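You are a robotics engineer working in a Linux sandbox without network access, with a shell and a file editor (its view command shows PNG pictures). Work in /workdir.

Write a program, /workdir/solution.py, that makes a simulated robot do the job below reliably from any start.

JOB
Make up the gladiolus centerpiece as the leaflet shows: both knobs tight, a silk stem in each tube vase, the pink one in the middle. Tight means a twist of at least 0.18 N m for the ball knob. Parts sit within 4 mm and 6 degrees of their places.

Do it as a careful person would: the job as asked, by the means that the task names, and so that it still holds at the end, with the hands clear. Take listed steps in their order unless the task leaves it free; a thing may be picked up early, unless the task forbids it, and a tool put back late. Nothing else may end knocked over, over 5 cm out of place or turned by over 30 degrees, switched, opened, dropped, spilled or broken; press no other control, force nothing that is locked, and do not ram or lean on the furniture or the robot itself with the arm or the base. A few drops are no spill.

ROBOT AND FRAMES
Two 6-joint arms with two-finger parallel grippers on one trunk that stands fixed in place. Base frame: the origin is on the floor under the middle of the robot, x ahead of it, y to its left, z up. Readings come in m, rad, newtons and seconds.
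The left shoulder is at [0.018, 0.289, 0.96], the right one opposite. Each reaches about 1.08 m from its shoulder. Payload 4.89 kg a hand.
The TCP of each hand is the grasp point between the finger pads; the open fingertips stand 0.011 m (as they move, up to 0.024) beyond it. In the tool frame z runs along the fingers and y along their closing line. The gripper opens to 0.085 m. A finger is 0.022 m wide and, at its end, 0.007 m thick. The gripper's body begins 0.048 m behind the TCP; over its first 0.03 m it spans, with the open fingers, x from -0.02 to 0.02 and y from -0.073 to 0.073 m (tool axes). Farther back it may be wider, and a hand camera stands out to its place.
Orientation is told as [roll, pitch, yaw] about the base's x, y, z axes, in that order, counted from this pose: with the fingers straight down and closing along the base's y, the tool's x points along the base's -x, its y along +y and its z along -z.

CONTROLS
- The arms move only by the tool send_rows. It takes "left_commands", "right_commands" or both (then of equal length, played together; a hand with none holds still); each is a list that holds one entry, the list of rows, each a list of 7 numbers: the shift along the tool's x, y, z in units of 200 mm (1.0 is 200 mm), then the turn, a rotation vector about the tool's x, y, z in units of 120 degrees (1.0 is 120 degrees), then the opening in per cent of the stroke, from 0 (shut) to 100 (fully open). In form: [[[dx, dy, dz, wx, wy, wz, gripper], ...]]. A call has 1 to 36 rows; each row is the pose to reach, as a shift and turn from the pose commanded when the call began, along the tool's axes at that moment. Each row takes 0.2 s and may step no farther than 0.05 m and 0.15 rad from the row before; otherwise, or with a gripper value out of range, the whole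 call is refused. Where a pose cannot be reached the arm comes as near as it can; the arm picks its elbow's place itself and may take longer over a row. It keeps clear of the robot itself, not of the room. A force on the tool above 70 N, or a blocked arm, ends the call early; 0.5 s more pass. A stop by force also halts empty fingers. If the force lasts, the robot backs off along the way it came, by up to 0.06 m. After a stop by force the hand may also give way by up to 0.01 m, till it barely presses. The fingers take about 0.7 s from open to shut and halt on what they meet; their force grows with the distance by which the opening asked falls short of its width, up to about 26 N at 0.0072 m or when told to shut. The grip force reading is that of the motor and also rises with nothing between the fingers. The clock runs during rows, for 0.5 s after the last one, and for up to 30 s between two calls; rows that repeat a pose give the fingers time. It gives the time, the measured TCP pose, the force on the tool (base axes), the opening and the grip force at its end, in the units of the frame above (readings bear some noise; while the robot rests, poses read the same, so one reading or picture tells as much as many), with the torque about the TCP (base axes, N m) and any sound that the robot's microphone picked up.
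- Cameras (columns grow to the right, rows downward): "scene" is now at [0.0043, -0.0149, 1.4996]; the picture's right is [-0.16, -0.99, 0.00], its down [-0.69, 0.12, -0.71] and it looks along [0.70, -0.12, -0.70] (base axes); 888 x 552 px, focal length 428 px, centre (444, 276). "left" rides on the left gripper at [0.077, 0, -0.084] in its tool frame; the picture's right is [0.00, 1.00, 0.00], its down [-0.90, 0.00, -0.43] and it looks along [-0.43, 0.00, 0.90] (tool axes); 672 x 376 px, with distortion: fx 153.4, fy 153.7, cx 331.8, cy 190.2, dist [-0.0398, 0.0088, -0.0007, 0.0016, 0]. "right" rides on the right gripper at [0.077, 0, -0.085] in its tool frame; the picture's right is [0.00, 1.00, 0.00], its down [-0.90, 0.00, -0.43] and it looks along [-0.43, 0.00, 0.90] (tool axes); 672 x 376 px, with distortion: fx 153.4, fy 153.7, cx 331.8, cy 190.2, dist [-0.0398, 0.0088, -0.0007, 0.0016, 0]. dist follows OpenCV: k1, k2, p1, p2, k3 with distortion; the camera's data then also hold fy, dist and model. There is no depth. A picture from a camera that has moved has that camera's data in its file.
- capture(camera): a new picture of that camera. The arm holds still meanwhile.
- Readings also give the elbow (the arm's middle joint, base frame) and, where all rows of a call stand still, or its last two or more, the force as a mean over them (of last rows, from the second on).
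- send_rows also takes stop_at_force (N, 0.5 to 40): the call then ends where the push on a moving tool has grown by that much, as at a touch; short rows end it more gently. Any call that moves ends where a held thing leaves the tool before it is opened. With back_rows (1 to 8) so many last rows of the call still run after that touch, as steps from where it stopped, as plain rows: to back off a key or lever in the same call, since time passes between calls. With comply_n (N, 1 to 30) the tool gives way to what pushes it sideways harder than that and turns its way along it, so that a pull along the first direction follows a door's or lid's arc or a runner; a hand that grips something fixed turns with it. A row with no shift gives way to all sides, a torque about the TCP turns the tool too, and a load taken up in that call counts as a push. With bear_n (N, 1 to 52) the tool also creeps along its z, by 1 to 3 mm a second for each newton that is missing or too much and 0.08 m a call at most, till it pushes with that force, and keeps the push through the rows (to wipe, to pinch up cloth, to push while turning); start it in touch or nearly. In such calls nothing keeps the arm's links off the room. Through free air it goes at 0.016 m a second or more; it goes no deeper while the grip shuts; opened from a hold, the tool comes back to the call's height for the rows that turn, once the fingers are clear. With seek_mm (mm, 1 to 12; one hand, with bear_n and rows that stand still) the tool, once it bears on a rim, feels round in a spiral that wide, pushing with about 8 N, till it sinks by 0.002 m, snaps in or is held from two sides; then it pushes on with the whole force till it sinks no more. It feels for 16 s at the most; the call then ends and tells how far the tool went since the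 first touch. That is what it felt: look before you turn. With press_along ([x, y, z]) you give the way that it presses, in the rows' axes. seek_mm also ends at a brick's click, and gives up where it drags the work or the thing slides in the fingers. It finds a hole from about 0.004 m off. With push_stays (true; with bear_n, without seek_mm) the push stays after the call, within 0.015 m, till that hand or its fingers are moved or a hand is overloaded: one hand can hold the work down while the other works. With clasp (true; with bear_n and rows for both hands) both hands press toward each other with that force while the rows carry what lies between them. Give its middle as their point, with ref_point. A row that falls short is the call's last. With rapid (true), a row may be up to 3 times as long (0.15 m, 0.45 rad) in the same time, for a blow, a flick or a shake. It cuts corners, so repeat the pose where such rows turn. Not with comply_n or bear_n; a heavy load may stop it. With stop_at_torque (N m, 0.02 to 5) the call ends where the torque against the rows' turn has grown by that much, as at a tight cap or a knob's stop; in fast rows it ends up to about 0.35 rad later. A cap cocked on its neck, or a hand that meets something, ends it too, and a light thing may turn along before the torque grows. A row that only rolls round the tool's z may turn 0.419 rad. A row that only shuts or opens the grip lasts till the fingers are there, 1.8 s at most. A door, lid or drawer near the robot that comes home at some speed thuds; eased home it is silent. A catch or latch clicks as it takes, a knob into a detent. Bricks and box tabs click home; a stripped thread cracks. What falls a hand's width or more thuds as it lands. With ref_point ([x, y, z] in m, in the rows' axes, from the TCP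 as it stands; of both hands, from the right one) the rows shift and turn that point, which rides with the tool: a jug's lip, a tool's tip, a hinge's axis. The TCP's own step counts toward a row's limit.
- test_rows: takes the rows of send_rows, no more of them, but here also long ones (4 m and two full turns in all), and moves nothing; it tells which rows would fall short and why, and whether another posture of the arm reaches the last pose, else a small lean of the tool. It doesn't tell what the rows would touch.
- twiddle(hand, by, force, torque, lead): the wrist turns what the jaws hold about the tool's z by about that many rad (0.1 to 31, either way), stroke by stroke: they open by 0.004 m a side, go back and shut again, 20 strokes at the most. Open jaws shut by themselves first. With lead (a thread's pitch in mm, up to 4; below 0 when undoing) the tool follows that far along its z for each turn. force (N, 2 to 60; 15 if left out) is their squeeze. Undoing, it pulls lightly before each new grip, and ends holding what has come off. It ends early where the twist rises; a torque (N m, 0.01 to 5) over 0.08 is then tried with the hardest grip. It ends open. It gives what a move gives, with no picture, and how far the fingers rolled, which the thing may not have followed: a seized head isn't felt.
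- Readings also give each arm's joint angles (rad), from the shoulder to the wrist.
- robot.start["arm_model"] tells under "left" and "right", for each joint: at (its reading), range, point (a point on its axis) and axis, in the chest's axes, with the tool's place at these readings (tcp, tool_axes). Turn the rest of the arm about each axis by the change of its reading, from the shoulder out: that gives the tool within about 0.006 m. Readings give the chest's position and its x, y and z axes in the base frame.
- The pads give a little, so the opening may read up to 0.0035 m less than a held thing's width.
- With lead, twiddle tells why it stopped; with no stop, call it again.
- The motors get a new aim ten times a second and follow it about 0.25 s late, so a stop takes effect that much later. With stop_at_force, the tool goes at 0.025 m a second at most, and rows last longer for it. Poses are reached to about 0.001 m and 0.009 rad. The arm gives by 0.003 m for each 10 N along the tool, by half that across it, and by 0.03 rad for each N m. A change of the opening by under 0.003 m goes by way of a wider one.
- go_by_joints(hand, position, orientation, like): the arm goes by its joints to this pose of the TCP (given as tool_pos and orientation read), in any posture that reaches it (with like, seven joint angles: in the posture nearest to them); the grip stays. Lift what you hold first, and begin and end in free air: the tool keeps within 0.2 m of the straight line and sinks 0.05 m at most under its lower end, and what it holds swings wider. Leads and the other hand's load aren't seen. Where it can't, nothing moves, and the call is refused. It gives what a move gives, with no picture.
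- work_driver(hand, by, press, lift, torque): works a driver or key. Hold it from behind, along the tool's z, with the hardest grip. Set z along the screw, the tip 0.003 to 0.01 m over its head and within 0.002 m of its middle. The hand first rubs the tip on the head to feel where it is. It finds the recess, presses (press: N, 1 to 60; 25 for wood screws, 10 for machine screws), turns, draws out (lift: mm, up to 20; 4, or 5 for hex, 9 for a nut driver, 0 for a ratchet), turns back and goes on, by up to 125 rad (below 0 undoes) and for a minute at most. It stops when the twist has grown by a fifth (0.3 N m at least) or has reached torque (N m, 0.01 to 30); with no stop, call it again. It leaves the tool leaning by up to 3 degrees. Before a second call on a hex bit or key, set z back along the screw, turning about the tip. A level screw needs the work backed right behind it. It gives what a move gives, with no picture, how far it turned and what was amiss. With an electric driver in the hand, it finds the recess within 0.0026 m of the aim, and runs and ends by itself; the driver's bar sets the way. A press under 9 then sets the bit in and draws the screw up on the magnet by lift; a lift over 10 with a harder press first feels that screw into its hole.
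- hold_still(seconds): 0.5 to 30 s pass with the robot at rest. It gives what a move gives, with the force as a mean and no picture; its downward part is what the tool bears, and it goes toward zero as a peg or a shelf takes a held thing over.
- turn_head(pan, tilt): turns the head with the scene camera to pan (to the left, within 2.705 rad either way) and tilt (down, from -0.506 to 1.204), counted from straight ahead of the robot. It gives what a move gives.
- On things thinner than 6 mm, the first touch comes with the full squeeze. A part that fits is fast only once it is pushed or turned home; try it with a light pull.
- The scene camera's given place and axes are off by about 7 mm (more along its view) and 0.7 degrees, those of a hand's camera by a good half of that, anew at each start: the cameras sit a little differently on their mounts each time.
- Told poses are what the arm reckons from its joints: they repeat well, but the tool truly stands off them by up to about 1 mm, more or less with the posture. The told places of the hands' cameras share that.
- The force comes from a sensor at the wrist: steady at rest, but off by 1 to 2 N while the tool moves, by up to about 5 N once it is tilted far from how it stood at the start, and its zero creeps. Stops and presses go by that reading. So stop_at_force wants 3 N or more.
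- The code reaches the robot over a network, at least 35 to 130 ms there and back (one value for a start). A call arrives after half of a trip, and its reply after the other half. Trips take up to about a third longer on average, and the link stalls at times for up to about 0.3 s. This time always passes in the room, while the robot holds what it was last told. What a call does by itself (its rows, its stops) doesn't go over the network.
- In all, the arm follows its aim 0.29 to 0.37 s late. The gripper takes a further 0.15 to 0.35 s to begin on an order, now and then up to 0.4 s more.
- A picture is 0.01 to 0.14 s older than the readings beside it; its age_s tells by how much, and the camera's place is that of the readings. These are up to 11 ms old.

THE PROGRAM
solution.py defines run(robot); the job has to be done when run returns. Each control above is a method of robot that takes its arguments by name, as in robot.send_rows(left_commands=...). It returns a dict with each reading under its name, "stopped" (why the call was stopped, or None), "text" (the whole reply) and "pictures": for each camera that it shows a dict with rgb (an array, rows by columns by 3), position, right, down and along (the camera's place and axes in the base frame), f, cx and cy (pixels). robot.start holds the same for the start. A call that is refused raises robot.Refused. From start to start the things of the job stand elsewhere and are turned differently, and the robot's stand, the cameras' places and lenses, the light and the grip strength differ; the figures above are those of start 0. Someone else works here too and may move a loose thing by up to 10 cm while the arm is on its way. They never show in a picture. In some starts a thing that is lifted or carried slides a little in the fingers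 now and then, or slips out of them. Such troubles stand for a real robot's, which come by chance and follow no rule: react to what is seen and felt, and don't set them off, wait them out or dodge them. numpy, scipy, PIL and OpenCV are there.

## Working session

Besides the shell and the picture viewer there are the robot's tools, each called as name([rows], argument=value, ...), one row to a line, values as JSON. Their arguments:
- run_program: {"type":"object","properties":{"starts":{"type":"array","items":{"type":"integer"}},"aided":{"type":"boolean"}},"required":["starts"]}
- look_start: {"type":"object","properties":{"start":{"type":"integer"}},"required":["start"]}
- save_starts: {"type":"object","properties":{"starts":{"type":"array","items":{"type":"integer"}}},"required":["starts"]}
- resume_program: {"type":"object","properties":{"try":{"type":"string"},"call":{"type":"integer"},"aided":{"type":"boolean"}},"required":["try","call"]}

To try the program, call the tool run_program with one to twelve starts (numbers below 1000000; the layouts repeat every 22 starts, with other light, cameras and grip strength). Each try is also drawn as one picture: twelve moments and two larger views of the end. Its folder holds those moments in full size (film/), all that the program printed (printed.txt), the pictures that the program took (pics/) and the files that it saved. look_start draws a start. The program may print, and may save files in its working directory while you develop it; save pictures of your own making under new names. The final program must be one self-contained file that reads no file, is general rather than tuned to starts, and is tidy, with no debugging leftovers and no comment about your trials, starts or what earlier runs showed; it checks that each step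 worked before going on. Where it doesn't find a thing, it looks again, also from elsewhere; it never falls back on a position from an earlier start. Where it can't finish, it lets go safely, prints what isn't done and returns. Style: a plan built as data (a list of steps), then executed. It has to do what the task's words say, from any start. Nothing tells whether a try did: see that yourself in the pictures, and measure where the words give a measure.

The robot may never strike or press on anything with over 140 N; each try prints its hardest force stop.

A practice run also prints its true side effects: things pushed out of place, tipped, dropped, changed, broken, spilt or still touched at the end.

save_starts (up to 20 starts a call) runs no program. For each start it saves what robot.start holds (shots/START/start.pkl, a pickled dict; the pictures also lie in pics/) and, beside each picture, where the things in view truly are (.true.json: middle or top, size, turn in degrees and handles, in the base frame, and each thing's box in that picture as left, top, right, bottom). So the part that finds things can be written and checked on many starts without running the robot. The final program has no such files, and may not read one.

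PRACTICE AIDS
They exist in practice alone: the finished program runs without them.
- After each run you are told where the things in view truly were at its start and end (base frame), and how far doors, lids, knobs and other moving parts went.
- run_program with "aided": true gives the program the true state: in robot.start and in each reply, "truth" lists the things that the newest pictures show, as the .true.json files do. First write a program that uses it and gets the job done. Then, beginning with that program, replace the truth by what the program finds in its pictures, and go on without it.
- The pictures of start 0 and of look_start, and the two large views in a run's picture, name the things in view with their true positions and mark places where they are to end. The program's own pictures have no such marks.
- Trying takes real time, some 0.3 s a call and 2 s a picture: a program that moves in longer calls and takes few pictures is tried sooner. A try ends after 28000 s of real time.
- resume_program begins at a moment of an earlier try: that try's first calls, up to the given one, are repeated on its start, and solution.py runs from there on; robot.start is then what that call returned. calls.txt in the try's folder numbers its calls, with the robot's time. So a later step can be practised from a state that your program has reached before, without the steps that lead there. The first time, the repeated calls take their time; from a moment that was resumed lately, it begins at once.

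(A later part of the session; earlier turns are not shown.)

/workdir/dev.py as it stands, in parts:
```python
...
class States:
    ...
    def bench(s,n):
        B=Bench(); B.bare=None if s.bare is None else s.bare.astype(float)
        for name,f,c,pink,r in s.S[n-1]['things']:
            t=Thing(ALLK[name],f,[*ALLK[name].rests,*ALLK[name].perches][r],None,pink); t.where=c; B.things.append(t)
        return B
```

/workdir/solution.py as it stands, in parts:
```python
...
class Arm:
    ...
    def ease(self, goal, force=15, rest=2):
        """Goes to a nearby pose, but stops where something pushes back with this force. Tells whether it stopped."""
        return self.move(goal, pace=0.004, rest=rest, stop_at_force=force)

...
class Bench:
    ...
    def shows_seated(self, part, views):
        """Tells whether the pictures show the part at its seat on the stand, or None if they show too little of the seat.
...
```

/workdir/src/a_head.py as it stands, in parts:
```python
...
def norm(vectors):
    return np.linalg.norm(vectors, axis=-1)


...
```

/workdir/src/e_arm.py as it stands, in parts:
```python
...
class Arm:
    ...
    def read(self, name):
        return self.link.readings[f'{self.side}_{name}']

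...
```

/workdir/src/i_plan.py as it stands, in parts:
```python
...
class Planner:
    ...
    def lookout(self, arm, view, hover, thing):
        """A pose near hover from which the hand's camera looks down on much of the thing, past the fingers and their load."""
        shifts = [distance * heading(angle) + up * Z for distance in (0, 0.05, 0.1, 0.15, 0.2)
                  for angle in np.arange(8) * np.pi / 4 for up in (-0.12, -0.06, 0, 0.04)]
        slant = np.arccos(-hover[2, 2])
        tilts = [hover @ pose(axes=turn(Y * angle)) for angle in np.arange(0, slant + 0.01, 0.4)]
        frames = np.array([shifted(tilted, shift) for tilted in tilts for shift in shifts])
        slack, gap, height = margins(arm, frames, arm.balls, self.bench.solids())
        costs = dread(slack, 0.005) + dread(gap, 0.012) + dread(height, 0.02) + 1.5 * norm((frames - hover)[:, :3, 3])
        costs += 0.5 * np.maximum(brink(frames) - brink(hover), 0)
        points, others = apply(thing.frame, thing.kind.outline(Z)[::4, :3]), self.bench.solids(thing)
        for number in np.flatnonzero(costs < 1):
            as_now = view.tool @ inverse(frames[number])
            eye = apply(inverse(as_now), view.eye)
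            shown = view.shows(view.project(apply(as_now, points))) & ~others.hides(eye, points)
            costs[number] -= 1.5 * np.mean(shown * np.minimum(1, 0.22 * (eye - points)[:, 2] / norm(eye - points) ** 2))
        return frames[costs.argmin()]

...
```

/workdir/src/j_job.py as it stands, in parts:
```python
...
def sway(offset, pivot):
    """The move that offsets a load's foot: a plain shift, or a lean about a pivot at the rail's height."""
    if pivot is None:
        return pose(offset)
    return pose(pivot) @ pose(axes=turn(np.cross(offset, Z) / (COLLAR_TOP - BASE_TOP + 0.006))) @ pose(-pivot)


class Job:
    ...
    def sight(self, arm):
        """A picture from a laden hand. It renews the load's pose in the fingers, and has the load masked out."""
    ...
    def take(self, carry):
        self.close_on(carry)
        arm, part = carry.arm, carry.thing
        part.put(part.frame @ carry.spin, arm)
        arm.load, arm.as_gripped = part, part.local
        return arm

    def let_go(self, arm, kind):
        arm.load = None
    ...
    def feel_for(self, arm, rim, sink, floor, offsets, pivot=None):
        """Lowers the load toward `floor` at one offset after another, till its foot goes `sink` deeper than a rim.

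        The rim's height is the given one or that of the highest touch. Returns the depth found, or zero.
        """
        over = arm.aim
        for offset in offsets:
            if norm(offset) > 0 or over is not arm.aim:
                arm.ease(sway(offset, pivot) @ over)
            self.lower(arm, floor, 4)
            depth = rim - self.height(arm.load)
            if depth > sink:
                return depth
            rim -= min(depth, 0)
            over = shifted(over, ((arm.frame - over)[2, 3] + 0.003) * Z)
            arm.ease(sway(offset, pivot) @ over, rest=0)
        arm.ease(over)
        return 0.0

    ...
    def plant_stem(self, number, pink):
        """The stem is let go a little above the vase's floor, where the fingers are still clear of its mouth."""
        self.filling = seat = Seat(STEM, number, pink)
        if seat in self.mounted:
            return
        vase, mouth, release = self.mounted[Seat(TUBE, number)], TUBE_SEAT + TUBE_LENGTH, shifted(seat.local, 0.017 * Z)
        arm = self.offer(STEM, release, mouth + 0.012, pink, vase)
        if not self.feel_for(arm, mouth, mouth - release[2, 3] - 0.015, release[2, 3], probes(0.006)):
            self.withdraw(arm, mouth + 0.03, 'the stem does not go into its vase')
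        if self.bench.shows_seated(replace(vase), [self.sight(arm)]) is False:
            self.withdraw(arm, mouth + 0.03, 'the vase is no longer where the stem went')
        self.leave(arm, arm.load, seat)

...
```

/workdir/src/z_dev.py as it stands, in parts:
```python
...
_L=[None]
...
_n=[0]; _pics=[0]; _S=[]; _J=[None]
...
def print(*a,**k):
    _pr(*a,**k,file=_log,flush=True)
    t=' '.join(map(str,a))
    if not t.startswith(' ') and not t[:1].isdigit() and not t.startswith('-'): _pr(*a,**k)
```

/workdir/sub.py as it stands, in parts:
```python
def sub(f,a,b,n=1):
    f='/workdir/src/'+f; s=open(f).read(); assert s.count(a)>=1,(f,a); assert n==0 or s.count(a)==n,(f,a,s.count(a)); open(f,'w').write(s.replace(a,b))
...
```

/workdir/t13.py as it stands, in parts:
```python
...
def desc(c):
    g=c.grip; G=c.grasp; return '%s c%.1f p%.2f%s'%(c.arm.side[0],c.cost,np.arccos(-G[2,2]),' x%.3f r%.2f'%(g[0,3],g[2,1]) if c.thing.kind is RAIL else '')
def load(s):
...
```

```bash
cd /workdir && cat sub.py && python3 - <<'EOF'
exec(open('sub.py').read())
sub('i_plan.py',"slant = np.arccos(-hover[2, 2])","slant = np.arctan2(norm(hover[:2, 2]), -hover[2, 2])")
EOF
sed -i 's/np.arccos(-G\[2,2\])/np.arccos(min(1,-G[2,2]))/' t13.py
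(OMP_NUM_THREADS=1 python3 t13.py 3 4 5 6 7 8 9 10 d13 d14 d15 d16 d17 > v/o1.txt 2>&1 &  OMP_NUM_THREADS=1 python3 t13.py 14 15 16 17 18 19 20 21 d18 d19 d21 d7_57 d12_21 d12_50 > v/o2.txt 2>&1; wait); cat v/o1.txt v/o2.txt
```

```text
def sub(f,a,b,n=1):
    f='/workdir/src/'+f; s=open(f).read(); assert s.count(a)>=1,(f,a); assert n==0 or s.count(a)==n,(f,a,s.count(a)); open(f,'w').write(s.replace(a,b))
def between(f,a,b,new):
    f='/workdir/src/'+f; s=open(f).read(); i=s.index(a); j=s.index(b,i) if b else len(s); open(f,'w').write(s[:i]+new+s[j:])
3 r c0.1 p0.00 x0.000 r0.00 | slide r c0.0 p0.00[-0.06 -0.02 -0.32] | K | r c2.3 p0.00 | turn r c1.7 p0.00 | r c2.3 p0.00 | turn r c1.4 p0.00 | T | r c1.6 p0.40 | r c2.0 p0.60 | l c1.7 p0.40 | S | r c2.1 p0.30 | r c1.1 p0.30 | r c0.6 p0.30 7
4 l c1.3 p0.15 x0.033 r0.00 | slide r c0.0 p0.00[-0.02  0.02  0.64] | K | l c2.9 p0.00 | turn l c1.5 p0.00 | l c3.2 p0.00 | turn r c1.4 p0.00 | T | r c1.5 p0.20 | l c1.5 p0.20 | l c1.6 p0.20 | S | r c2.2 p0.30 | r c2.3 p0.30 | r c0.7 p0.30 5
5 l c0.5 p0.30 x-0.004 r0.00 | slide r c0.0 p0.00[-0.02  0.   -0.32] | K | r c2.6 p0.00 | turn r c1.7 p0.00 | l c2.1 p0.00 | turn r c1.4 p0.00 | T | r c1.7 p0.40 | l c1.6 p0.40 | l c1.3 p0.00 | S | r c2.1 p0.30 | r c2.3 p0.30 | r c0.7 p0.30 10
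6 r c0.4 p0.00 x0.000 r0.00 | K | l c4.8 p0.00 via(0.74,-0.02,up) | r c2.2 p0.00 | turn r c1.7 p0.00 | l c4.7 p0.00 via(0.74,-0.02,up) | r c2.1 p0.00 | turn r c1.5 p0.00 | T | r c1.2 p0.00 | r c1.3 p0.00 | r c1.2 p0.00 | S | r c2.1 p0.30 | r c2.1 p0.30 | r c0.6 p0.30 11
7 r c0.2 p0.15 x-0.002 r0.00 | slide r c0.0 p0.00[-0.04 -0.02 -0.16] | K | r c2.4 p0.00 | turn r c1.9 p0.00 | r c2.1 p0.00 | turn r c1.5 p0.00 | T | r c1.6 p0.40 | r c1.8 p0.60 | l c1.7 p0.40 | S | r c2.1 p0.30 | r c2.2 p0.30 | r c0.6 p0.30 6
8 r c0.0 p0.00 x0.000 r0.00 | slide r c0.0 p0.00[-0.02  0.   -0.16] | K | r c2.4 p0.00 | turn r c1.6 p0.00 | r c5.3 p0.60 via(0.78,-0.03,up) | r c2.1 p0.00 | turn r c1.4 p0.00 | T | r c1.3 p0.00 | r c1.7 p0.40 | r c1.8 p0.60 | S | r c2.1 p0.30 | r c2.2 p0.30 | r c0.6 p0.30 9
Traceback (most recent call last):
  File "/workdir/t13.py", line 66, in <module>
    t0=time.time(); o=dry(s); print(s,' | '.join(o),round(time.time()-t0),flush=True)
                      ~~~^^^
  File "/workdir/t13.py", line 55, in dry
    t=bring(B.loose(KNOB),Place(base.frame@Seat(KNOB,n).local,rise=.034)); t.put(t.frame,base); out.append('turn '+desc(P.regrip(t,TURNING)))
  File "/workdir/t13.py", line 31, in bring
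    t0=time.time(); c=cheapest(P.carry(t,place) for t in parts); a=c.arm; t=c.thing; dt=time.time()-t0
                      ~~~~~~~~^^^^^^^^^^^^^^^^^^^^^^^^^^^^^^^^^
  File "/workdir/src/i_plan.py", line 151, in cheapest
    return min(ways, key=lambda way: way.cost)
ValueError: min() iterable argument is empty
14 r c0.4 p0.15 x-0.002 r0.00 | slide r c0.0 p0.00[-0.08  0.   -0.32] | K | r c2.4 p0.00 | turn r c1.9 p0.00 | l c2.2 p0.00 | turn r c1.5 p0.00 | T | r c1.3 p0.00 | r c1.4 p0.20 | l c1.8 p0.60 | S | r c2.1 p0.30 | r c2.2 p0.30 | r c0.6 p0.30 7
15 r c0.3 p0.15 x-0.002 r0.00 | K | r c3.0 p0.00 | turn r c2.1 p0.00 | l c4.8 p0.00 via(0.75,-0.02,up) | r c2.2 p0.00 | turn r c1.5 p0.00 | T | r c1.3 p0.00 | r c1.6 p0.40 | r c1.9 p0.60 | S | r c2.1 p0.30 | r c1.2 p0.30 | r c0.6 p0.30 10
16 r c1.2 p0.30 x-0.004 r0.00 | slide r c0.8 p0.30[-0.07  0.    0.8 ] | K | r c2.5 p0.00 | turn r c1.8 p0.00 | r c2.4 p0.00 | turn r c1.7 p0.00 | T | l c1.9 p0.60 | l c2.1 p0.80 | r c2.2 p0.80 | S | r c2.0 p0.15 | r c2.9 p0.15 | (gap 0.010) | r c1.9 p0.30 | (gap 0.010) 10
17 l c1.0 p0.00 x0.035 r0.00 | K | l c2.2 p0.00 | turn l c1.4 p0.00 | l c6.9 p0.30 via(0.86,-0.09,up) | r c2.4 p0.00 | turn r c1.4 p0.00 | T | l c1.3 p0.00 | l c1.3 p0.00 | l c1.7 p0.40 | S | r c2.0 p0.30 | r c2.3 p0.30 | r c1.4 p0.30 5
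18 r c0.1 p0.00 x0.000 r0.00 | slide r c0.1 p0.00[-0.02 -0.02  0.8 ] | K | r c2.9 p0.00 | turn r c1.6 p0.00 | l c5.0 p0.30 via(0.74,0.13,up) | r c2.2 p0.00 | turn r c1.4 p0.00 | T | r c2.0 p0.60 | l c2.1 p0.60 | l c4.6 p0.80 | S | r c2.1 p0.15 | r c3.1 p0.15 | (gap 0.010) | r c2.3 p0.15 8
19 r c0.5 p0.00 x0.000 r0.00 | K | l c2.3 p0.00 | turn r c1.6 p0.00 | r c2.3 p0.00 | turn r c1.4 p0.00 | T | r c1.6 p0.20 | r c1.6 p0.20 | r c2.0 p0.60 | S | r c2.1 p0.15 | r c3.0 p0.15 | (gap 0.010) | r c2.3 p0.15 | (gap 0.010) 6
20 l c8.4 p0.76 x-0.044 r0.07 | K | r c2.6 p0.00 | turn r c1.4 p0.00 | r c3.8 p0.00 | turn r c1.4 p0.00 | T | r c1.4 p0.00 | l c1.6 p0.40 | r c2.1 p0.40 | S | r c2.0 p0.30 | r c2.6 p0.30 | r c1.7 p0.30 | (gap 0.010) 9
21 l c1.6 p0.45 x-0.041 r0.00 | slide r c0.0 p0.00[-0.05  0.   -0.16] | K | r c2.3 p0.00 | turn r c1.7 p0.00 | l c2.1 p0.00 | turn r c1.5 p0.00 | T | r c1.4 p0.20 | r c1.6 p0.40 | l c1.8 p0.40 | S | r c2.1 p0.30 | r c2.2 p0.30 | r c0.7 p0.30 12
d18 r c0.0 p0.00 x0.000 r0.00 | slide r c0.0 p0.00[-0.06  0.1   0.8 ] | K | l c2.7 p0.00 4s | turn l c1.9 p0.00 | F0.2 r c5.5 p0.30 via(0.74,0.10,up) | r c2.1 p0.00 | turn r c1.4 p0.00 | T | l c1.8 p0.20 3s | l c3.3 p0.80 4s | F-0.0 r c7.3 p0.00 via(0.71,-0.02,lie) 4s | F0.0 l c4.5 p0.15 via(0.72,0.06,up) | r c1.2 p0.00 | (gap 0.009) | S | r c1.2 p0.30 | r c2.5 p0.15 | (gap 0.010) | r c3.3 p0.07 | (gap 0.010) 30
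d19 r c0.7 p0.00 x0.000 r0.00 | K | l c2.3 p0.00 | turn r c1.6 p0.00 | F0.2 l c7.1 p0.60 via(0.74,0.10,up) | r c2.3 p0.00 | turn r c1.4 p0.00 | T | r c1.6 p0.20 | l c1.8 p0.40 | FAILED no way tube vase[ 0.911 -0.171  0.776] 13
d21 slide r c0.0 p0.00[-0.05 -0.04  0.16] | K | r c2.5 p0.00 | turn r c1.7 p0.00 | l c4.7 p0.00 via(0.74,0.04,up) | r c2.1 p0.00 | turn r c1.5 p0.00 | T | r c1.4 p0.00 | r c1.6 p0.40 | l c1.9 p0.60 | S | r c2.2 p0.30 | r c1.2 p0.30 | l c6.7 p0.27 via(0.67,0.14,up) | l c0.6 p0.16 14
d7_57 K | F0.2 r c8.6 p0.60 via(0.77,0.01,up) | r c2.0 p0.00 | turn r c1.5 p0.00 | T | r c1.6 p0.40 | r c1.8 p0.60 | l c1.7 p0.40 | S | r c2.1 p0.30 | r c2.3 p0.30 | r c0.6 p0.30 7
d12_21 K | l c6.5 p0.30 via(0.81,0.21,up) 3s | l c2.5 p0.00 3s | turn l c1.5 p0.00 | F0.2 r c6.7 p0.45 via(0.68,-0.03,up) 3s | r c2.3 p0.00 | turn r c1.4 p0.00 | T | r c1.5 p0.20 | r c1.6 p0.20 | r c1.8 p0.40 | S | r c2.0 p0.15 | r c2.2 p0.30 | r c1.2 p0.30 16
d12_50 K | F0.2 l c6.3 p0.45 via(0.81,0.21,up) 8s | l c2.5 p0.00 4s | turn l c1.5 p0.00 | F0.2 r c7.4 p0.45 via(0.68,-0.03,up) 3s | r c2.3 p0.00 | turn r c1.4 p0.00 | T | r c1.5 p0.20 | r c1.6 p0.20 | r c1.8 p0.40 | S | r c2.0 p0.15 | r c2.3 p0.30 | r c1.2 p0.30 21
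```

```bash
cd /workdir && python3 - <<'EOF'
exec(open('sub.py').read())
sub('j_job.py',"self.bench.shows_seated(replace(vase), [self.sight(arm)])","self.bench.shows_seated(vase, [self.sight(arm)])")
sub('j_job.py',"""            if norm(offset) > 0 or over is not arm.aim:
                arm.ease(sway(offset, pivot) @ over)
""","""            arm.ease(sway(offset, pivot) @ over, rest=2 * offset.any() or 2 * (over is not arm.aim))
""")
sub('j_job.py',"arm.ease(sway(offset, pivot) @ over, rest=2 * offset.any() or 2 * (over is not arm.aim))","arm.ease(sway(offset, pivot) @ over)")
sub('j_job.py',"""        arm.load, arm.as_gripped = part, part.local
        return arm
""","""        arm.load, arm.as_gripped = part, part.local
        self.mounted = {seat: other for seat, other in self.mounted.items() if other is not part}
        return arm
""")
EOF
cat >> src/z_dev.py <<'EOF'

_run=run
def run(robot):
    import traceback
    try: _run(robot)
    except Exception: print('CRASH',traceback.format_exc()[-900:]); raise
    finally: print('end t%.0f cpu %.0f calls %d pics %d'%(_L[0].readings['time'],_time.process_time(),_n[0],_pics[0]))
EOF
(OMP_NUM_THREADS=1 python3 t13.py 10 d13 d14 d15 > v/o1.txt 2>&1 &  OMP_NUM_THREADS=1 python3 t13.py d16 d17 > v/o2.txt 2>&1; wait); cat v/o1.txt v/o2.txt; ./mk.sh; python3 -m pyflakes solution.py 2>&1 | head
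```

```text
10 l c0.9 p0.15 x-0.002 r0.00 | slide r c0.0 p0.00[-0.02  0.   -0.32] | K | r c2.2 p0.00 | turn r c1.6 p0.00 | l c2.2 p0.00 | turn r c1.4 p0.00 | T | r c1.4 p0.20 | l c1.6 p0.40 | l c1.4 p0.20 | S | r c3.1 p0.15 | r c3.7 p0.00 | (gap 0.009) | r c3.6 p0.00 | (gap 0.010) 8
Traceback (most recent call last):
  File "/workdir/t13.py", line 66, in <module>
    t0=time.time(); o=dry(s); print(s,' | '.join(o),round(time.time()-t0),flush=True)
                      ~~~^^^
  File "/workdir/t13.py", line 48, in dry
    B.things.remove(bring(B.loose(RAIL),Place(base.frame@pose(COLLAR_TOP*Z),rise=.044))); base.kind=STAND
                    ~~~~~^^^^^^^^^^^^^^^^^^^^^^^^^^^^^^^^^^^^^^^^^^^^^^^^^^^^^^^^^^^^^^
  File "/workdir/t13.py", line 31, in bring
    t0=time.time(); c=cheapest(P.carry(t,place) for t in parts); a=c.arm; t=c.thing; dt=time.time()-t0
                      ~~~~~~~~^^^^^^^^^^^^^^^^^^^^^^^^^^^^^^^^^
  File "/workdir/src/i_plan.py", line 151, in cheapest
    return min(ways, key=lambda way: way.cost)
ValueError: min() iterable argument is empty
d16 FAILED there is no room to bring the stand within reach 1
d17 K | l c2.7 p0.00 | turn l c1.4 p0.00 | FAILED no way knob[0.606 0.387 0.767] 3
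1989 solution.py
python3.13: No module named pyflakes
```

run_program(starts=[7,11,12,13,16,17,18,20])

```text
start 7: the program ran to its end; ended at 1188 s after 413 calls; force stops 0; side effects: none; picture: runs/032_start7/film.png
truly, at the start (base frame, m): vase stand base middle [0.818, -0.188, 0.804], turned 14.0 degrees; top rail middle [0.862, -0.022, 0.746], turned -158.0 degrees; tube vase middle [0.728, 0.247, 0.812], turned 22.0 degrees; silk gladiolus middle [0.819, -0.4, 0.776], turned -90.0 degrees; tube vase middle [0.87, 0.114, 0.812], turned -129.0 degrees; silk gladiolus middle [0.819, -0.475, 0.776], turned -90.0 degrees; tube vase middle [0.99, 0.234, 0.812], turned -21.0 degrees; silk gladiolus middle [0.819, -0.325, 0.776], turned -90.0 degrees; ball knob middle [0.662, 0.112, 0.757], turned 84.0 degrees; ball knob middle [0.747, 0.107, 0.757], turned 141.0 degrees; stem rest middle [0.811, -0.4, 0.759], turned -90.0 degrees; garage door remote middle [0.76, 0.44, 0.748], turned 7.0 degrees; tube holder middle [0.86, 0.195, 0.753], turned -90.0 degrees
truly, at the end (base frame, m): vase stand base middle [0.778, -0.207, 0.804], turned 4.0 degrees; top rail middle [0.777, -0.207, 0.854], turned -176.0 degrees; tube vase middle [0.848, -0.202, 0.824], turned 12.0 degrees; silk gladiolus middle [0.715, -0.217, 0.939], turned -65.0 degrees; tube vase middle [0.777, -0.207, 0.824], turned -80.0 degrees; silk gladiolus middle [0.786, -0.212, 0.938], turned -119.0 degrees; tube vase middle [0.708, -0.212, 0.825], turned -41.0 degrees; silk gladiolus middle [0.845, -0.192, 0.939], turned -34.0 degrees; ball knob middle [0.895, -0.198, 0.877], turned -21.0 degrees; ball knob middle [0.66, -0.216, 0.877], turned 162.0 degrees
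truly, parts that move: blue mailer right inner wall turns from 90 (shut) to 0 (open) degrees: -0 at the start, -0 to -0 on the way, -0 at the end; blue mailer right wall top turns from 90 (shut) to 0 (open) degrees: -0 at the start, -0 to -0 on the way, -0 at the end; blue mailer right outer wall turns from 90 (shut) to 0 (open) degrees: -0 at the start, -0 to -0 on the way, -0 at the end; blue mailer right front ear turns from 90 (shut) to 0 (open) degrees: -0 at the start, -0 to -0 on the way, -0 at the end; blue mailer right back ear turns from 90 (shut) to 0 (open) degrees: 0 at the start, 0 to 0 on the way, 0 at the end; blue mailer right lid wing turns from 90 (shut) to 0 (open) degrees: 0 at the start, 0 to 0 on the way, 0 at the end
screw a knob onto the near post: the knob has slipped out of the right hand
The centerpiece is made up.
end t1188 cpu 50 calls 413 pics 94

start 11: the program ran to its end; ended at 2038 s after 726 calls; force stops 0; side effects: none; picture: runs/032_start11/film.png
truly, at the start (base frame, m): vase stand base middle [0.861, -0.125, 0.804], turned 165.0 degrees; top rail middle [0.831, 0.068, 0.746], turned -15.0 degrees; tube vase middle [0.845, 0.308, 0.812], turned 3.0 degrees; silk gladiolus middle [0.837, -0.361, 0.776], turned -86.0 degrees; tube vase middle [0.839, 0.361, 0.812], turned 64.0 degrees; silk gladiolus middle [0.843, -0.436, 0.776], turned -86.0 degrees; tube vase middle [1.024, 0.001, 0.812], turned -171.0 degrees; silk gladiolus middle [0.831, -0.286, 0.776], turned -86.0 degrees; ball knob middle [0.819, 0.42, 0.757], turned 95.0 degrees; ball knob middle [0.695, 0.217, 0.757], turned 134.0 degrees; garage door remote middle [0.76, 0.49, 0.748], turned 7.0 degrees; tube holder middle [0.86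, 0.245, 0.753], turned -90.0 degrees
truly, at the end (base frame, m): vase stand base middle [0.77, -0.102, 0.804], turned 148.0 degrees; top rail middle [0.77, -0.102, 0.854], turned -32.0 degrees; tube vase middle [0.77, -0.102, 0.824], turned 16.0 degrees; silk gladiolus middle [0.721, -0.065, 0.939], turned -84.0 degrees; tube vase middle [0.83, -0.138, 0.824], turned 90.0 degrees; silk gladiolus middle [0.778, -0.095, 0.938], turned -83.0 degrees; tube vase middle [0.711, -0.065, 0.824], turned -153.0 degrees; silk gladiolus middle [0.835, -0.13, 0.938], turned -74.0 degrees; ball knob middle [0.67, -0.04, 0.877], turned -57.0 degrees; ball knob middle [0.871, -0.164, 0.877], turned -161.0 degrees
truly, parts that move: blue mailer right inner wall turns from 90 (shut) to 0 (open) degrees: -0 at the start, -0 to -0 on the way, -0 at the end; blue mailer right wall top turns from 90 (shut) to 0 (open) degrees: -0 at the start, -0 to -0 on the way, -0 at the end; blue mailer right outer wall turns from 90 (shut) to 0 (open) degrees: -0 at the start, -0 to -0 on the way, -0 at the end; blue mailer right front ear turns from 90 (shut) to 0 (open) degrees: -0 at the start, -0 to -0 on the way, -0 at the end; blue mailer right back ear turns from 90 (shut) to 0 (open) degrees: 0 at the start, 0 to 0 on the way, 0 at the end
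screw a knob onto the far post: the knob has slipped out of the right hand
screw a knob onto the far post: the right arm was stopped on its way
screw a knob onto the far post: the knob has slipped out of the left hand
screw a knob onto the far post: the knob has slipped out of the right hand
screw a knob onto the far post: the knob has slipped out of the right hand
screw a knob onto the near post: the knob has slipped out of the left hand
stand a tube vase in the near hole: the tube vase does not go through the rail
The centerpiece is made up.
end t2038 cpu 167 calls 726 pics 158

start 12: the program ran to its end; ended at 1354 s after 443 calls; force stops 0; side effects: none; picture: runs/032_start12/film.png
truly, at the start (base frame, m): vase stand base middle [0.763, -0.117, 0.804], turned 75.0 degrees; top rail middle [0.953, -0.185, 0.746], turned -104.0 degrees; tube vase middle [0.735, 0.12, 0.812], turned 27.0 degrees; silk gladiolus middle [0.843, -0.52, 0.776], turned -94.0 degrees; tube vase middle [0.727, 0.203, 0.812], turned -11.0 degrees; silk gladiolus middle [0.837, -0.595, 0.776], turned -94.0 degrees; tube vase middle [0.882, 0.013, 0.812], turned -2.0 degrees; silk gladiolus middle [0.848, -0.446, 0.776], turned -94.0 degrees; ball knob middle [0.631, 0.064, 0.757], turned -172.0 degrees; ball knob middle [0.727, 0.068, 0.757], turned 45.0 degrees; garage door remote middle [0.76, 0.34, 0.748], turned 7.0 degrees; blue mailer right inner wall middle [0.745, 0.443, 0.741], turned to -0.0 degrees (shut 90.0, open 0.0); blue mailer right front ear middle [0.671, 0.52, 0.741], turned to -0.0 degrees (shut 90.0, open 0.0); stem rest middle [0.835, -0.52, 0.759], turned -94.0 degrees; blue mailer right wall top middle [0.745, 0.475, 0.741],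 turned to -0.0 degrees (shut 90.0, open 0.0); blue mailer right outer wall middle [0.745, 0.507, 0.741], turned to -0.0 degrees (shut 90.0, open 0.0)
truly, at the end (base frame, m): vase stand base middle [0.761, -0.115, 0.804], turned 74.0 degrees; top rail middle [0.76, -0.115, 0.854], turned -106.0 degrees; tube vase middle [0.78, -0.048, 0.824], turned 27.0 degrees; silk gladiolus middle [0.737, -0.174, 0.939], turned -44.0 degrees; tube vase middle [0.76, -0.115, 0.824], turned -66.0 degrees; silk gladiolus middle [0.762, -0.104, 0.939], turned -38.0 degrees; tube vase middle [0.742, -0.183, 0.824], turned -46.0 degrees; silk gladiolus middle [0.787, -0.041, 0.939], turned -116.0 degrees; ball knob middle [0.793, -0.001, 0.877], turned 104.0 degrees; ball knob middle [0.729, -0.228, 0.877], turned 19.0 degrees
truly, parts that move: blue mailer right inner wall turns from 90 (shut) to 0 (open) degrees: -0 at the start, -0 to -0 on the way, -0 at the end; blue mailer right front ear turns from 90 (shut) to 0 (open) degrees: -0 at the start, -0 to -0 on the way, -0 at the end; blue mailer right wall top turns from 90 (shut) to 0 (open) degrees: -0 at the start, -0 to -0 on the way, -0 at the end; blue mailer right outer wall turns from 90 (shut) to 0 (open) degrees: -0 at the start, -0 to -0 on the way, -0 at the end; blue mailer right back ear turns from 90 (shut) to 0 (open) degrees: 0 at the start, 0 to 0 on the way, 0 at the end
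screw a knob onto the near post: the right hand got no proper grip on the knob
stand a tube vase in the far hole: the tube vase has slipped out of the right hand
The centerpiece is made up.
end t1354 cpu 96 calls 443 pics 105

start 13: the program ran to its end; ended at 1040 s after 346 calls; force stops 0; side effects: none; picture: runs/032_start13/film.png
truly, at the start (base frame, m): vase stand base middle [0.794, -0.153, 0.804], turned -177.0 degrees; top rail middle [0.881, 0.022, 0.746], turned 176.0 degrees; tube vase middle [0.653, 0.025, 0.812], turned 32.0 degrees; silk gladiolus middle [0.801, -0.41, 0.776], turned -87.0 degrees; tube vase middle [0.814, 0.095, 0.812], turned -71.0 degrees; silk gladiolus middle [0.806, -0.485, 0.776], turned -87.0 degrees; tube vase middle [1.019, 0.109, 0.812], turned -65.0 degrees; silk gladiolus middle [0.797, -0.335, 0.776], turned -87.0 degrees; ball knob middle [0.693, 0.222, 0.757], turned -170.0 degrees; ball knob middle [0.749, -0.049, 0.757], turned -160.0 degrees; stem rest middle [0.793, -0.41, 0.759], turned -87.0 degrees; garage door remote middle [0.76, 0.39, 0.748], turned 7.0 degrees
truly, at the end (base frame, m): vase stand base middle [0.773, -0.174, 0.804], turned 174.0 degrees; top rail middle [0.772, -0.174, 0.854], turned 174.0 degrees; tube vase middle [0.842, -0.181, 0.824], turned 41.0 degrees; silk gladiolus middle [0.711, -0.16, 0.938], turned -90.0 degrees; tube vase middle [0.773, -0.174, 0.824], turned -32.0 degrees; silk gladiolus middle [0.773, -0.164, 0.938], turned -53.0 degrees; tube vase middle [0.703, -0.167, 0.825], turned -70.0 degrees; silk gladiolus middle [0.841, -0.171, 0.938], turned -43.0 degrees; ball knob middle [0.655, -0.161, 0.877], turned 87.0 degrees; ball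 knob middle [0.89, -0.186, 0.877], turned -127.0 degrees
truly, parts that move: blue mailer right inner wall turns from 90 (shut) to 0 (open) degrees: -0 at the start, -0 to -0 on the way, -0 at the end; blue mailer right wall top turns from 90 (shut) to 0 (open) degrees: -0 at the start, -0 to -0 on the way, -0 at the end; blue mailer right outer wall turns from 90 (shut) to 0 (open) degrees: -0 at the start, -0 to -0 on the way, -0 at the end; blue mailer right front ear turns from 90 (shut) to 0 (open) degrees: -0 at the start, -0 to -0 on the way, -0 at the end; blue mailer right back ear turns from 90 (shut) to 0 (open) degrees: 0 at the start, 0 to 0 on the way, 0 at the end
The centerpiece is made up.
end t1039 cpu 36 calls 346 pics 77

start 16: the program ran to its end; ended at 1851 s after 566 calls; force stops 0; side effects: none; picture: runs/032_start16/film.png
truly, at the start (base frame, m): vase stand base middle [0.943, -0.157, 0.804], turned -119.0 degrees; top rail middle [0.774, -0.054, 0.746], turned -91.0 degrees; tube vase middle [0.889, 0.09, 0.812], turned -17.0 degrees; silk gladiolus middle [0.861, -0.446, 0.776], turned -93.0 degrees; tube vase middle [0.873, 0.207, 0.812], turned -88.0 degrees; silk gladiolus middle [0.857, -0.521, 0.776], turned -93.0 degrees; tube vase middle [0.807, 0.245, 0.812], turned -151.0 degrees; silk gladiolus middle [0.865, -0.371, 0.776], turned -93.0 degrees; ball knob middle [0.688, -0.209, 0.757], turned -49.0 degrees; ball knob middle [0.706, -0.079, 0.757], turned 110.0 degrees; garage door remote middle [0.81, 0.39, 0.748], turned 7.0 degrees; blue mailer right inner wall middle [0.795, 0.493, 0.741], turned to -0.0 degrees (shut 90.0, open 0.0); tube holder middle [0.91, 0.145, 0.753], turned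 -90.0 degrees; blue mailer right wall top middle [0.795, 0.525, 0.741], turned to -0.0 degrees (shut 90.0, open 0.0); blue mailer right front ear middle [0.721, 0.57, 0.741], turned to -0.0 degrees (shut 90.0, open 0.0); blue mailer right outer wall middle [0.795, 0.557, 0.741], turned to -0.0 degrees (shut 90.0, open 0.0)
truly, at the end (base frame, m): vase stand base middle [0.872, -0.154, 0.804], turned -73.0 degrees; top rail middle [0.872, -0.154, 0.854], turned 107.0 degrees; tube vase middle [0.852, -0.086, 0.824], turned -59.0 degrees; silk gladiolus middle [0.863, -0.087, 0.938], turned -89.0 degrees; tube vase middle [0.892, -0.221, 0.824], turned -177.0 degrees; silk gladiolus middle [0.872, -0.144, 0.938], turned -62.0 degrees; tube vase middle [0.872, -0.154, 0.824], turned -165.0 degrees; silk gladiolus middle [0.974, -0.19, 0.826], turned -84.0 degrees; ball knob middle [0.838, -0.041, 0.877], turned -65.0 degrees; ball knob middle [0.907, -0.267, 0.877], turned 90.0 degrees
truly, parts that move: blue mailer right inner wall turns from 90 (shut) to 0 (open) degrees: -0 at the start, -0 to -0 on the way, -0 at the end; blue mailer right wall top turns from 90 (shut) to 0 (open) degrees: -0 at the start, -0 to -0 on the way, -0 at the end; blue mailer right front ear turns from 90 (shut) to 0 (open) degrees: -0 at the start, -0 to -0 on the way, -0 at the end; blue mailer right outer wall turns from 90 (shut) to 0 (open) degrees: -0 at the start, -0 to -0 on the way, -0 at the end; blue mailer right back ear turns from 90 (shut) to 0 (open) degrees: 0 at the start, 0 to 0 on the way, 0 at the end
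screw a knob onto the far post: the knob has slipped out of the right hand
put a white stem in the near vase: the stem does not show in its seat
put a white stem in the near vase: the stem is no longer in sight
put a white stem in the near vase: the stem is no longer in sight
put a white stem in the near vase: no such stem is in sight
put a white stem in the near vase: the stem is no longer in sight
put a white stem in the near vase: the stem is no longer in sight
put a white stem in the near vase: no such stem is in sight
put a white stem in the near vase: the stem is no longer in sight
put a white stem in the near vase: no such stem is in sight
put a white stem in the near vase: no such stem is in sight
Not done: put a white stem in the near vase; clear the hands and look the centerpiece over
end t1851 cpu 494 calls 566 pics 161

start 17: the program ran to its end; ended at 1108 s after 341 calls; force stops 0; side effects: none; picture: runs/032_start17/film.png
truly, at the start (base frame, m): vase stand base middle [0.734, -0.041, 0.804], turned -87.0 degrees; top rail middle [0.774, 0.137, 0.746], turned -179.0 degrees; tube vase middle [0.664, 0.223, 0.812], turned -133.0 degrees; silk gladiolus middle [0.826, -0.329, 0.776], turned -84.0 degrees; tube vase middle [0.782, 0.381, 0.812], turned 48.0 degrees; silk gladiolus middle [0.833, -0.403, 0.776], turned -84.0 degrees; tube vase middle [0.916, 0.023, 0.812], turned 132.0 degrees; silk gladiolus middle [0.819, -0.254, 0.776], turned -84.0 degrees; ball knob middle [0.68, 0.346, 0.757], turned -87.0 degrees; ball knob middle [0.716, 0.272, 0.757], turned -128.0 degrees; garage door remote middle [0.76, 0.49, 0.748], turned 7.0 degrees; blue mailer right inner wall middle [0.745, 0.593, 0.741], turned to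 -0.0 degrees (shut 90.0, open 0.0); tube holder middle [0.86, 0.245, 0.753], turned -90.0 degrees; blue mailer right wall top middle [0.745, 0.625, 0.741], turned to -0.0 degrees (shut 90.0, open 0.0); blue mailer right front ear middle [0.671, 0.67, 0.741], turned to -0.0 degrees (shut 90.0, open 0.0); blue mailer right outer wall middle [0.745, 0.657, 0.741], turned to -0.0 degrees (shut 90.0, open 0.0)
truly, at the end (base frame, m): vase stand base middle [0.734, -0.042, 0.804], turned -88.0 degrees; top rail middle [0.733, -0.043, 0.854], turned 92.0 degrees; tube vase middle [0.731, 0.028, 0.824], turned -177.0 degrees; silk gladiolus middle [0.735, -0.102, 0.939], turned 14.0 degrees; tube vase middle [0.734, -0.042, 0.824], turned 37.0 degrees; silk gladiolus middle [0.733, -0.031, 0.938], turned -25.0 degrees; tube vase middle [0.736, -0.112, 0.824], turned 109.0 degrees; silk gladiolus middle [0.735, 0.036, 0.939], turned -86.0 degrees; ball knob middle [0.729, 0.076, 0.877], turned -67.0 degrees; ball knob middle [0.739, -0.16, 0.877], turned 3.0 degrees
truly, parts that move: blue mailer right inner wall turns from 90 (shut) to 0 (open) degrees: -0 at the start, -0 to -0 on the way, -0 at the end; blue mailer right wall top turns from 90 (shut) to 0 (open) degrees: -0 at the start, -0 to -0 on the way, -0 at the end; blue mailer right front ear turns from 90 (shut) to 0 (open) degrees: -0 at the start, -0 to -0 on the way, -0 at the end; blue mailer right outer wall turns from 90 (shut) to 0 (open) degrees: -0 at the start, -0 to -0 on the way, -0 at the end; blue mailer right back ear turns from 90 (shut) to 0 (open) degrees: 0 at the start, 0 to 0 on the way, 0 at the end
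The centerpiece is made up.
end t1108 cpu 34 calls 341 pics 79

start 18: the program ran to its end; ended at 1109 s after 350 calls; force stops 0; side effects: none; picture: runs/032_start18/film.png
truly, at the start (base frame, m): vase stand base middle [0.823, -0.203, 0.804], turned 15.0 degrees; top rail middle [0.809, -0.013, 0.746], turned 163.0 degrees; tube vase middle [0.813, 0.245, 0.812], turned -152.0 degrees; silk gladiolus middle [0.908, -0.46, 0.776], turned -73.0 degrees; tube vase middle [0.937, 0.215, 0.812], turned -84.0 degrees; silk gladiolus middle [0.931, -0.532, 0.776], turned -73.0 degrees; tube vase middle [1.047, 0.04, 0.812], turned -179.0 degrees; silk gladiolus middle [0.886, -0.388, 0.776], turned -73.0 degrees; ball knob middle [0.78, 0.191, 0.757], turned -179.0 degrees; ball knob middle [0.731, 0.175, 0.757], turned 20.0 degrees
truly, at the end (base frame, m): vase stand base middle [0.8, -0.222, 0.804], turned 59.0 degrees; top rail middle [0.799, -0.222, 0.854], turned -121.0 degrees; tube vase middle [0.836, -0.163, 0.824], turned -168.0 degrees; silk gladiolus middle [0.773, -0.279, 0.938], turned -91.0 degrees; tube vase middle [0.8, -0.222, 0.824], turned -117.0 degrees; silk gladiolus middle [0.81, -0.221, 0.939], turned -118.0 degrees; tube vase middle [0.763, -0.282, 0.824], turned 120.0 degrees; silk gladiolus middle [0.845, -0.158, 0.939], turned -134.0 degrees; ball knob middle [0.738, -0.323, 0.877], turned 82.0 degrees; ball knob middle [0.861, -0.121, 0.877], turned -46.0 degrees
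truly, parts that move: blue mailer right inner wall turns from 90 (shut) to 0 (open) degrees: -0 at the start, -0 to -0 on the way, -0 at the end; blue mailer right wall top turns from 90 (shut) to 0 (open) degrees: -0 at the start, -0 to -0 on the way, -0 at the end; blue mailer right outer wall turns from 90 (shut) to 0 (open) degrees: -0 at the start, -0 to -0 on the way, -0 at the end; blue mailer right front ear turns from 90 (shut) to 0 (open) degrees: -0 at the start, -0 to -0 on the way, -0 at the end; blue mailer right back ear turns from 90 (shut) to 0 (open) degrees: 0 at the start, 0 to 0 on the way, 0 at the end; blue mailer right lid wing turns from 90 (shut) to 0 (open) degrees: 0 at the start, 0 to 0 on the way, 0 at the end
The centerpiece is made up.
end t1109 cpu 36 calls 350 pics 80

start 20: the program ran to its end; ended at 1204 s after 372 calls; force stops 0; side effects: none; picture: runs/032_start20/film.png
truly, at the start (base frame, m): vase stand base middle [0.801, -0.082, 0.804], turned -65.0 degrees; top rail middle [1.008, 0.137, 0.746], turned -87.0 degrees; tube vase middle [0.647, 0.072, 0.812], turned 44.0 degrees; silk gladiolus middle [0.8, -0.438, 0.776], turned -91.0 degrees; tube vase middle [0.645, 0.308, 0.812], turned -108.0 degrees; silk gladiolus middle [0.799, -0.513, 0.776], turned -91.0 degrees; tube vase middle [0.957, -0.091, 0.812], turned -42.0 degrees; silk gladiolus middle [0.802, -0.363, 0.776], turned -91.0 degrees; ball knob middle [0.721, 0.151, 0.757], turned 73.0 degrees; ball knob middle [0.75, 0.098, 0.757], turned 11.0 degrees; garage door remote middle [0.76, 0.44, 0.748], turned 7.0 degrees; tube holder middle [0.86, 0.195, 0.753], turned -90.0 degrees; stem rest middle [0.792, -0.438, 0.759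], turned -91.0 degrees; blue mailer right inner wall middle [0.745, 0.543, 0.741], turned to -0.0 degrees (shut 90.0, open 0.0); blue mailer right wall top middle [0.745, 0.575, 0.741], turned to -0.0 degrees (shut 90.0, open 0.0); blue mailer right outer wall middle [0.745, 0.607, 0.741], turned to -0.0 degrees (shut 90.0, open 0.0)
truly, at the end (base frame, m): vase stand base middle [0.802, -0.084, 0.804], turned -66.0 degrees; top rail middle [0.802, -0.085, 0.854], turned -66.0 degrees; tube vase middle [0.831, -0.148, 0.824], turned -6.0 degrees; silk gladiolus middle [0.824, -0.144, 0.939], turned -32.0 degrees; tube vase middle [0.773, -0.02, 0.825], turned -130.0 degrees; silk gladiolus middle [0.811, -0.08, 0.938], turned -106.0 degrees; tube vase middle [0.803, -0.085, 0.824], turned -17.0 degrees; silk gladiolus middle [0.783, -0.017, 0.939], turned -111.0 degrees; ball knob middle [0.851, -0.192, 0.877], turned 87.0 degrees; ball knob middle [0.754, 0.023, 0.877], turned -120.0 degrees
truly, parts that move: blue mailer right inner wall turns from 90 (shut) to 0 (open) degrees: -0 at the start, -0 to -0 on the way, -0 at the end; blue mailer right wall top turns from 90 (shut) to 0 (open) degrees: -0 at the start, -0 to -0 on the way, -0 at the end; blue mailer right outer wall turns from 90 (shut) to 0 (open) degrees: -0 at the start, -0 to -0 on the way, -0 at the end; blue mailer right front ear turns from 90 (shut) to 0 (open) degrees: -0 at the start, -0 to -0 on the way, -0 at the end; blue mailer right back ear turns from 90 (shut) to 0 (open) degrees: 0 at the start, 0 to 0 on the way, 0 at the end; blue mailer right lid wing turns from 90 (shut) to 0 (open) degrees: 0 at the start, 0 to 0 on the way, 0 at the end
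stand a tube vase in the near hole: no such tube vase is in sight
The centerpiece is made up.
end t1204 cpu 217 calls 372 pics 95
```

```bash
cd /workdir; cp -r src src_032; grep -n "STEP put the pink" runs/032_start16/log.txt; awk '/STEP put a white stem in the far/{f=1} f' runs/032_start16/log.txt | cut -c1-170 | head -90
```

```text
179:1089.9 STEP put the pink stem in the middle vase call 351 cpu 56
1037.1 STEP put a white stem in the far vase call 329 cpu 55
1037.1  take stem right c2.1 p1.42 x-0.008 r0.00 (0.6814 -0.4371 0.7771 b-3 t0.00) -> (0.8511 -0.0862 0.7767 y-75.1) cpu 55
1042.3   confirm p73 stem True a0.90 n68 d0.7 (0.6813 -0.4364 0.7771 b-3 t0.00)
1047.1   confirm p74 stem True a0.90 n68 d0.4 (0.6810 -0.4362 0.7771 b-3 t0.00)
1052.3   gripped w0.0076 23.8 [0.  0.9 0.8] call 335
1055.7   in hand p75 a0.93/0.93 n52 [-0.8 -0.  -0.1] [1. 3. 0.]
1062.6   in hand p76 a0.93/0.93 n52 [-0.5  0.1 -0.4] [1. 3. 0.]
1062.6   confirm p76 stand True a0.90 n98 d0.6 (0.8687 -0.1536 0.7396 y-75.1)
1068.4   in hand p77 a0.91/0.87 n52 [ 0.2  0.1 -0.9] [2. 1. 0.]
1083.7   lower to 0.037: False 0.0362 [-0.9 -2.1  2.6]
1083.7   in hand p78 a0.00/0.00 n0 [ 0.2  0.1 -0.9] [2. 1. 0.]
1083.7   in place p78 tube vase True a0.77 n35 [-0.1  0.6  0. ] a0.77 n36 [-0.2  0.6  6. ] a0.88 n34 [-0.1  0.7 14. ]
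    stalk 0.5
1089.9   in place p79 stem True
1089.9 STEP put the pink stem in the middle vase call 351 cpu 56
1089.9  take stem right c1.9 p1.27 x-0.008 r0.00 (0.6776 -0.5121 0.7771 b-3 t0.00) -> (0.8687 -0.1536 0.7766 y-75.1) cpu 56
1095.8   confirm p80 stem True a0.93 n68 d0.8 (0.6771 -0.5121 0.7771 b-3 t0.00)
1103.3   confirm p81 stem True a0.92 n68 d0.2 (0.6769 -0.5121 0.7771 b-3 t0.00)
1108.2   gripped w0.0072 24.0 [-0.6  1.5  1.1] call 359
1111.8   in hand p82 a0.93/0.93 n52 [-0.5  0.5 -0.4] [ 2.  2. -0.]
1118.8   in hand p83 a0.91/0.91 n52 [ 0.6  0.4 -1. ] [ 2. -1. -0.]
1118.8   confirm p83 stand True a0.74 n95 d0.5 (0.8683 -0.1535 0.7396 y-75.1)
1122.8   in hand p84 a0.93/0.93 n52 [ 0.4  0.5 -0.9] [ 3. -0. -0.]
1138.2   lower to 0.037: False 0.0368 [-0.3 -1.4  2.8]
1138.2   in hand p85 a0.00/0.00 n0 [ 0.4  0.5 -0.9] [ 3. -0. -0.]
1138.2   in place p85 tube vase True a0.72 n36 [ 0.2 -0.3  0. ] a0.72 n36 [ 0.2 -0.3  6. ] a0.62 n36 [ 0.4 -0.2 14. ]
    stalk 0.36
1144.2   in place p86 stem True
1144.2 STEP put a white stem in the near vase call 375 cpu 57
1144.2  take stem right c2.1 p1.27 x-0.008 r0.00 (0.6858 -0.3622 0.7771 b-3 t0.00) -> (0.8862 -0.2212 0.7766 y-75.1) cpu 57
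1149.9   confirm p87 stem True a0.92 n68 d0.6 (0.6854 -0.3624 0.7771 b-3 t0.00)
1158.7   confirm p88 stem True a0.94 n68 d0.3 (0.6851 -0.3624 0.7772 b-3 t0.00)
1163.9   gripped w0.0072 23.6 [0.  1.3 1.6] call 384
1167.2   in hand p89 a0.93/0.93 n52 [-0.5  1.2 -0.5] [ 4.  3. -0.]
1174.0   in hand p90 a0.70/0.71 n52 [-1.3  1.1  0. ] [ 4.  6. -0.]
1174.0   confirm p90 stand True a0.74 n104 d0.5 (0.8686 -0.1536 0.7396 y-75.2)
1178.4   in hand p91 a0.76/0.75 n52 [-1.3  0.9 -0.1] [ 3.  6. -0.]
1185.3   lower to 0.037: True 0.1214 [-0.6 -1.2  1.9]
1189.2   lower to 0.037: True 0.1178 [-1.2 -0.9  3.3]
1192.8   lower to 0.037: True 0.1179 [-0.3 -1.1  3.6]
1197.6   lower to 0.037: True 0.0930 [-1.4 -1.6  1.8]
1202.0   lower to 0.037: True 0.0776 [-0.9 -1.   1.9]
1207.1   lower to 0.037: True 0.0481 [-0.6 -1.   1.9]
1207.1   in hand p92 a0.00/0.00 n0 [-1.3  0.9 -0.1] [ 3.  6. -0.]
1207.1   in place p92 tube vase True a0.58 n52 [ 2.5 -1.  -1.2] a0.53 n40 [ 1.7 -1.3  6. ] a0.59 n39 [ 1.9 -1.3 14. ]
    stalk 0.1
1212.9   in place p93 stem False
put a white stem in the near vase: the stem does not show in its seat
   best stand 0.54 ('(0.8712 -0.1538 0.7399 y106.7)', 0) 
    stalk 0.16
    stalk 0.01
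    stalk None
    stalk None
    stalk 0.02
    stalk None
    stalk 0.04
1254.7   in place p100 stem False
   best tube holder 0.81 ('(0.9096 0.1446 0.7398 y-0.0)', 0) 
   best stem 0.00 None 
   best stem 0.44 ('(0.5204 -0.5196 0.9843 b-40 t-0.55)', 31) 
1254.7  take stem right c2.4 p1.27 x-0.008 r0.00 (0.5204 -0.5196 0.9843 b-40 t-0.55) -> (0.8913 -0.2209 0.7769 y-73.3) cpu 118
1289.8   confirm p101 stem False a0.37 n68 d0.0 (0.5204 -0.5196 0.9843 b-40 t-0.55)
   best stem 0.00 None 
   best stem 0.00 None 
put a white stem in the near vase: the stem is no longer in sight
   best stand 0.50 ('(0.8715 -0.1541 0.7399 y106.7)', 0) 
    stalk 0.12
    stalk None
    stalk None
    stalk 0.03
    stalk None
    stalk 0.03
1326.5   in place p107 stem False
   best tube holder 0.81 ('(0.9097 0.1446 0.7399 y-0.1)', 0) 
   best stem 0.00 None 
   best stem 0.36 ('(0.5213 -0.5206 0.9835 b-39 t-0.54)', 31) 
1326.5  take stem right c2.4 p1.27 x-0.008 r0.00 (0.5213 -0.5206 0.9835 b-39 t-0.54) -> (0.8917 -0.2211 0.7769 y-73.3) cpu 170
1361.7   confirm p108 stem False a0.33 n68 d0.0 (0.5213 -0.5206 0.9835 b-39 t-0.54)
   best stem 0.00 None 
   best stem 0.00 None 
put a white stem in the near vase: the stem is no longer in sight
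   best stand 0.51 ('(0.8716 -0.1542 0.7399 y106.8)', 0) 
    stalk 0.14
    stalk 0.02
    stalk 0.01
    stalk None
    stalk None
    stalk 0.05
    stalk None
    stalk 0.04
```

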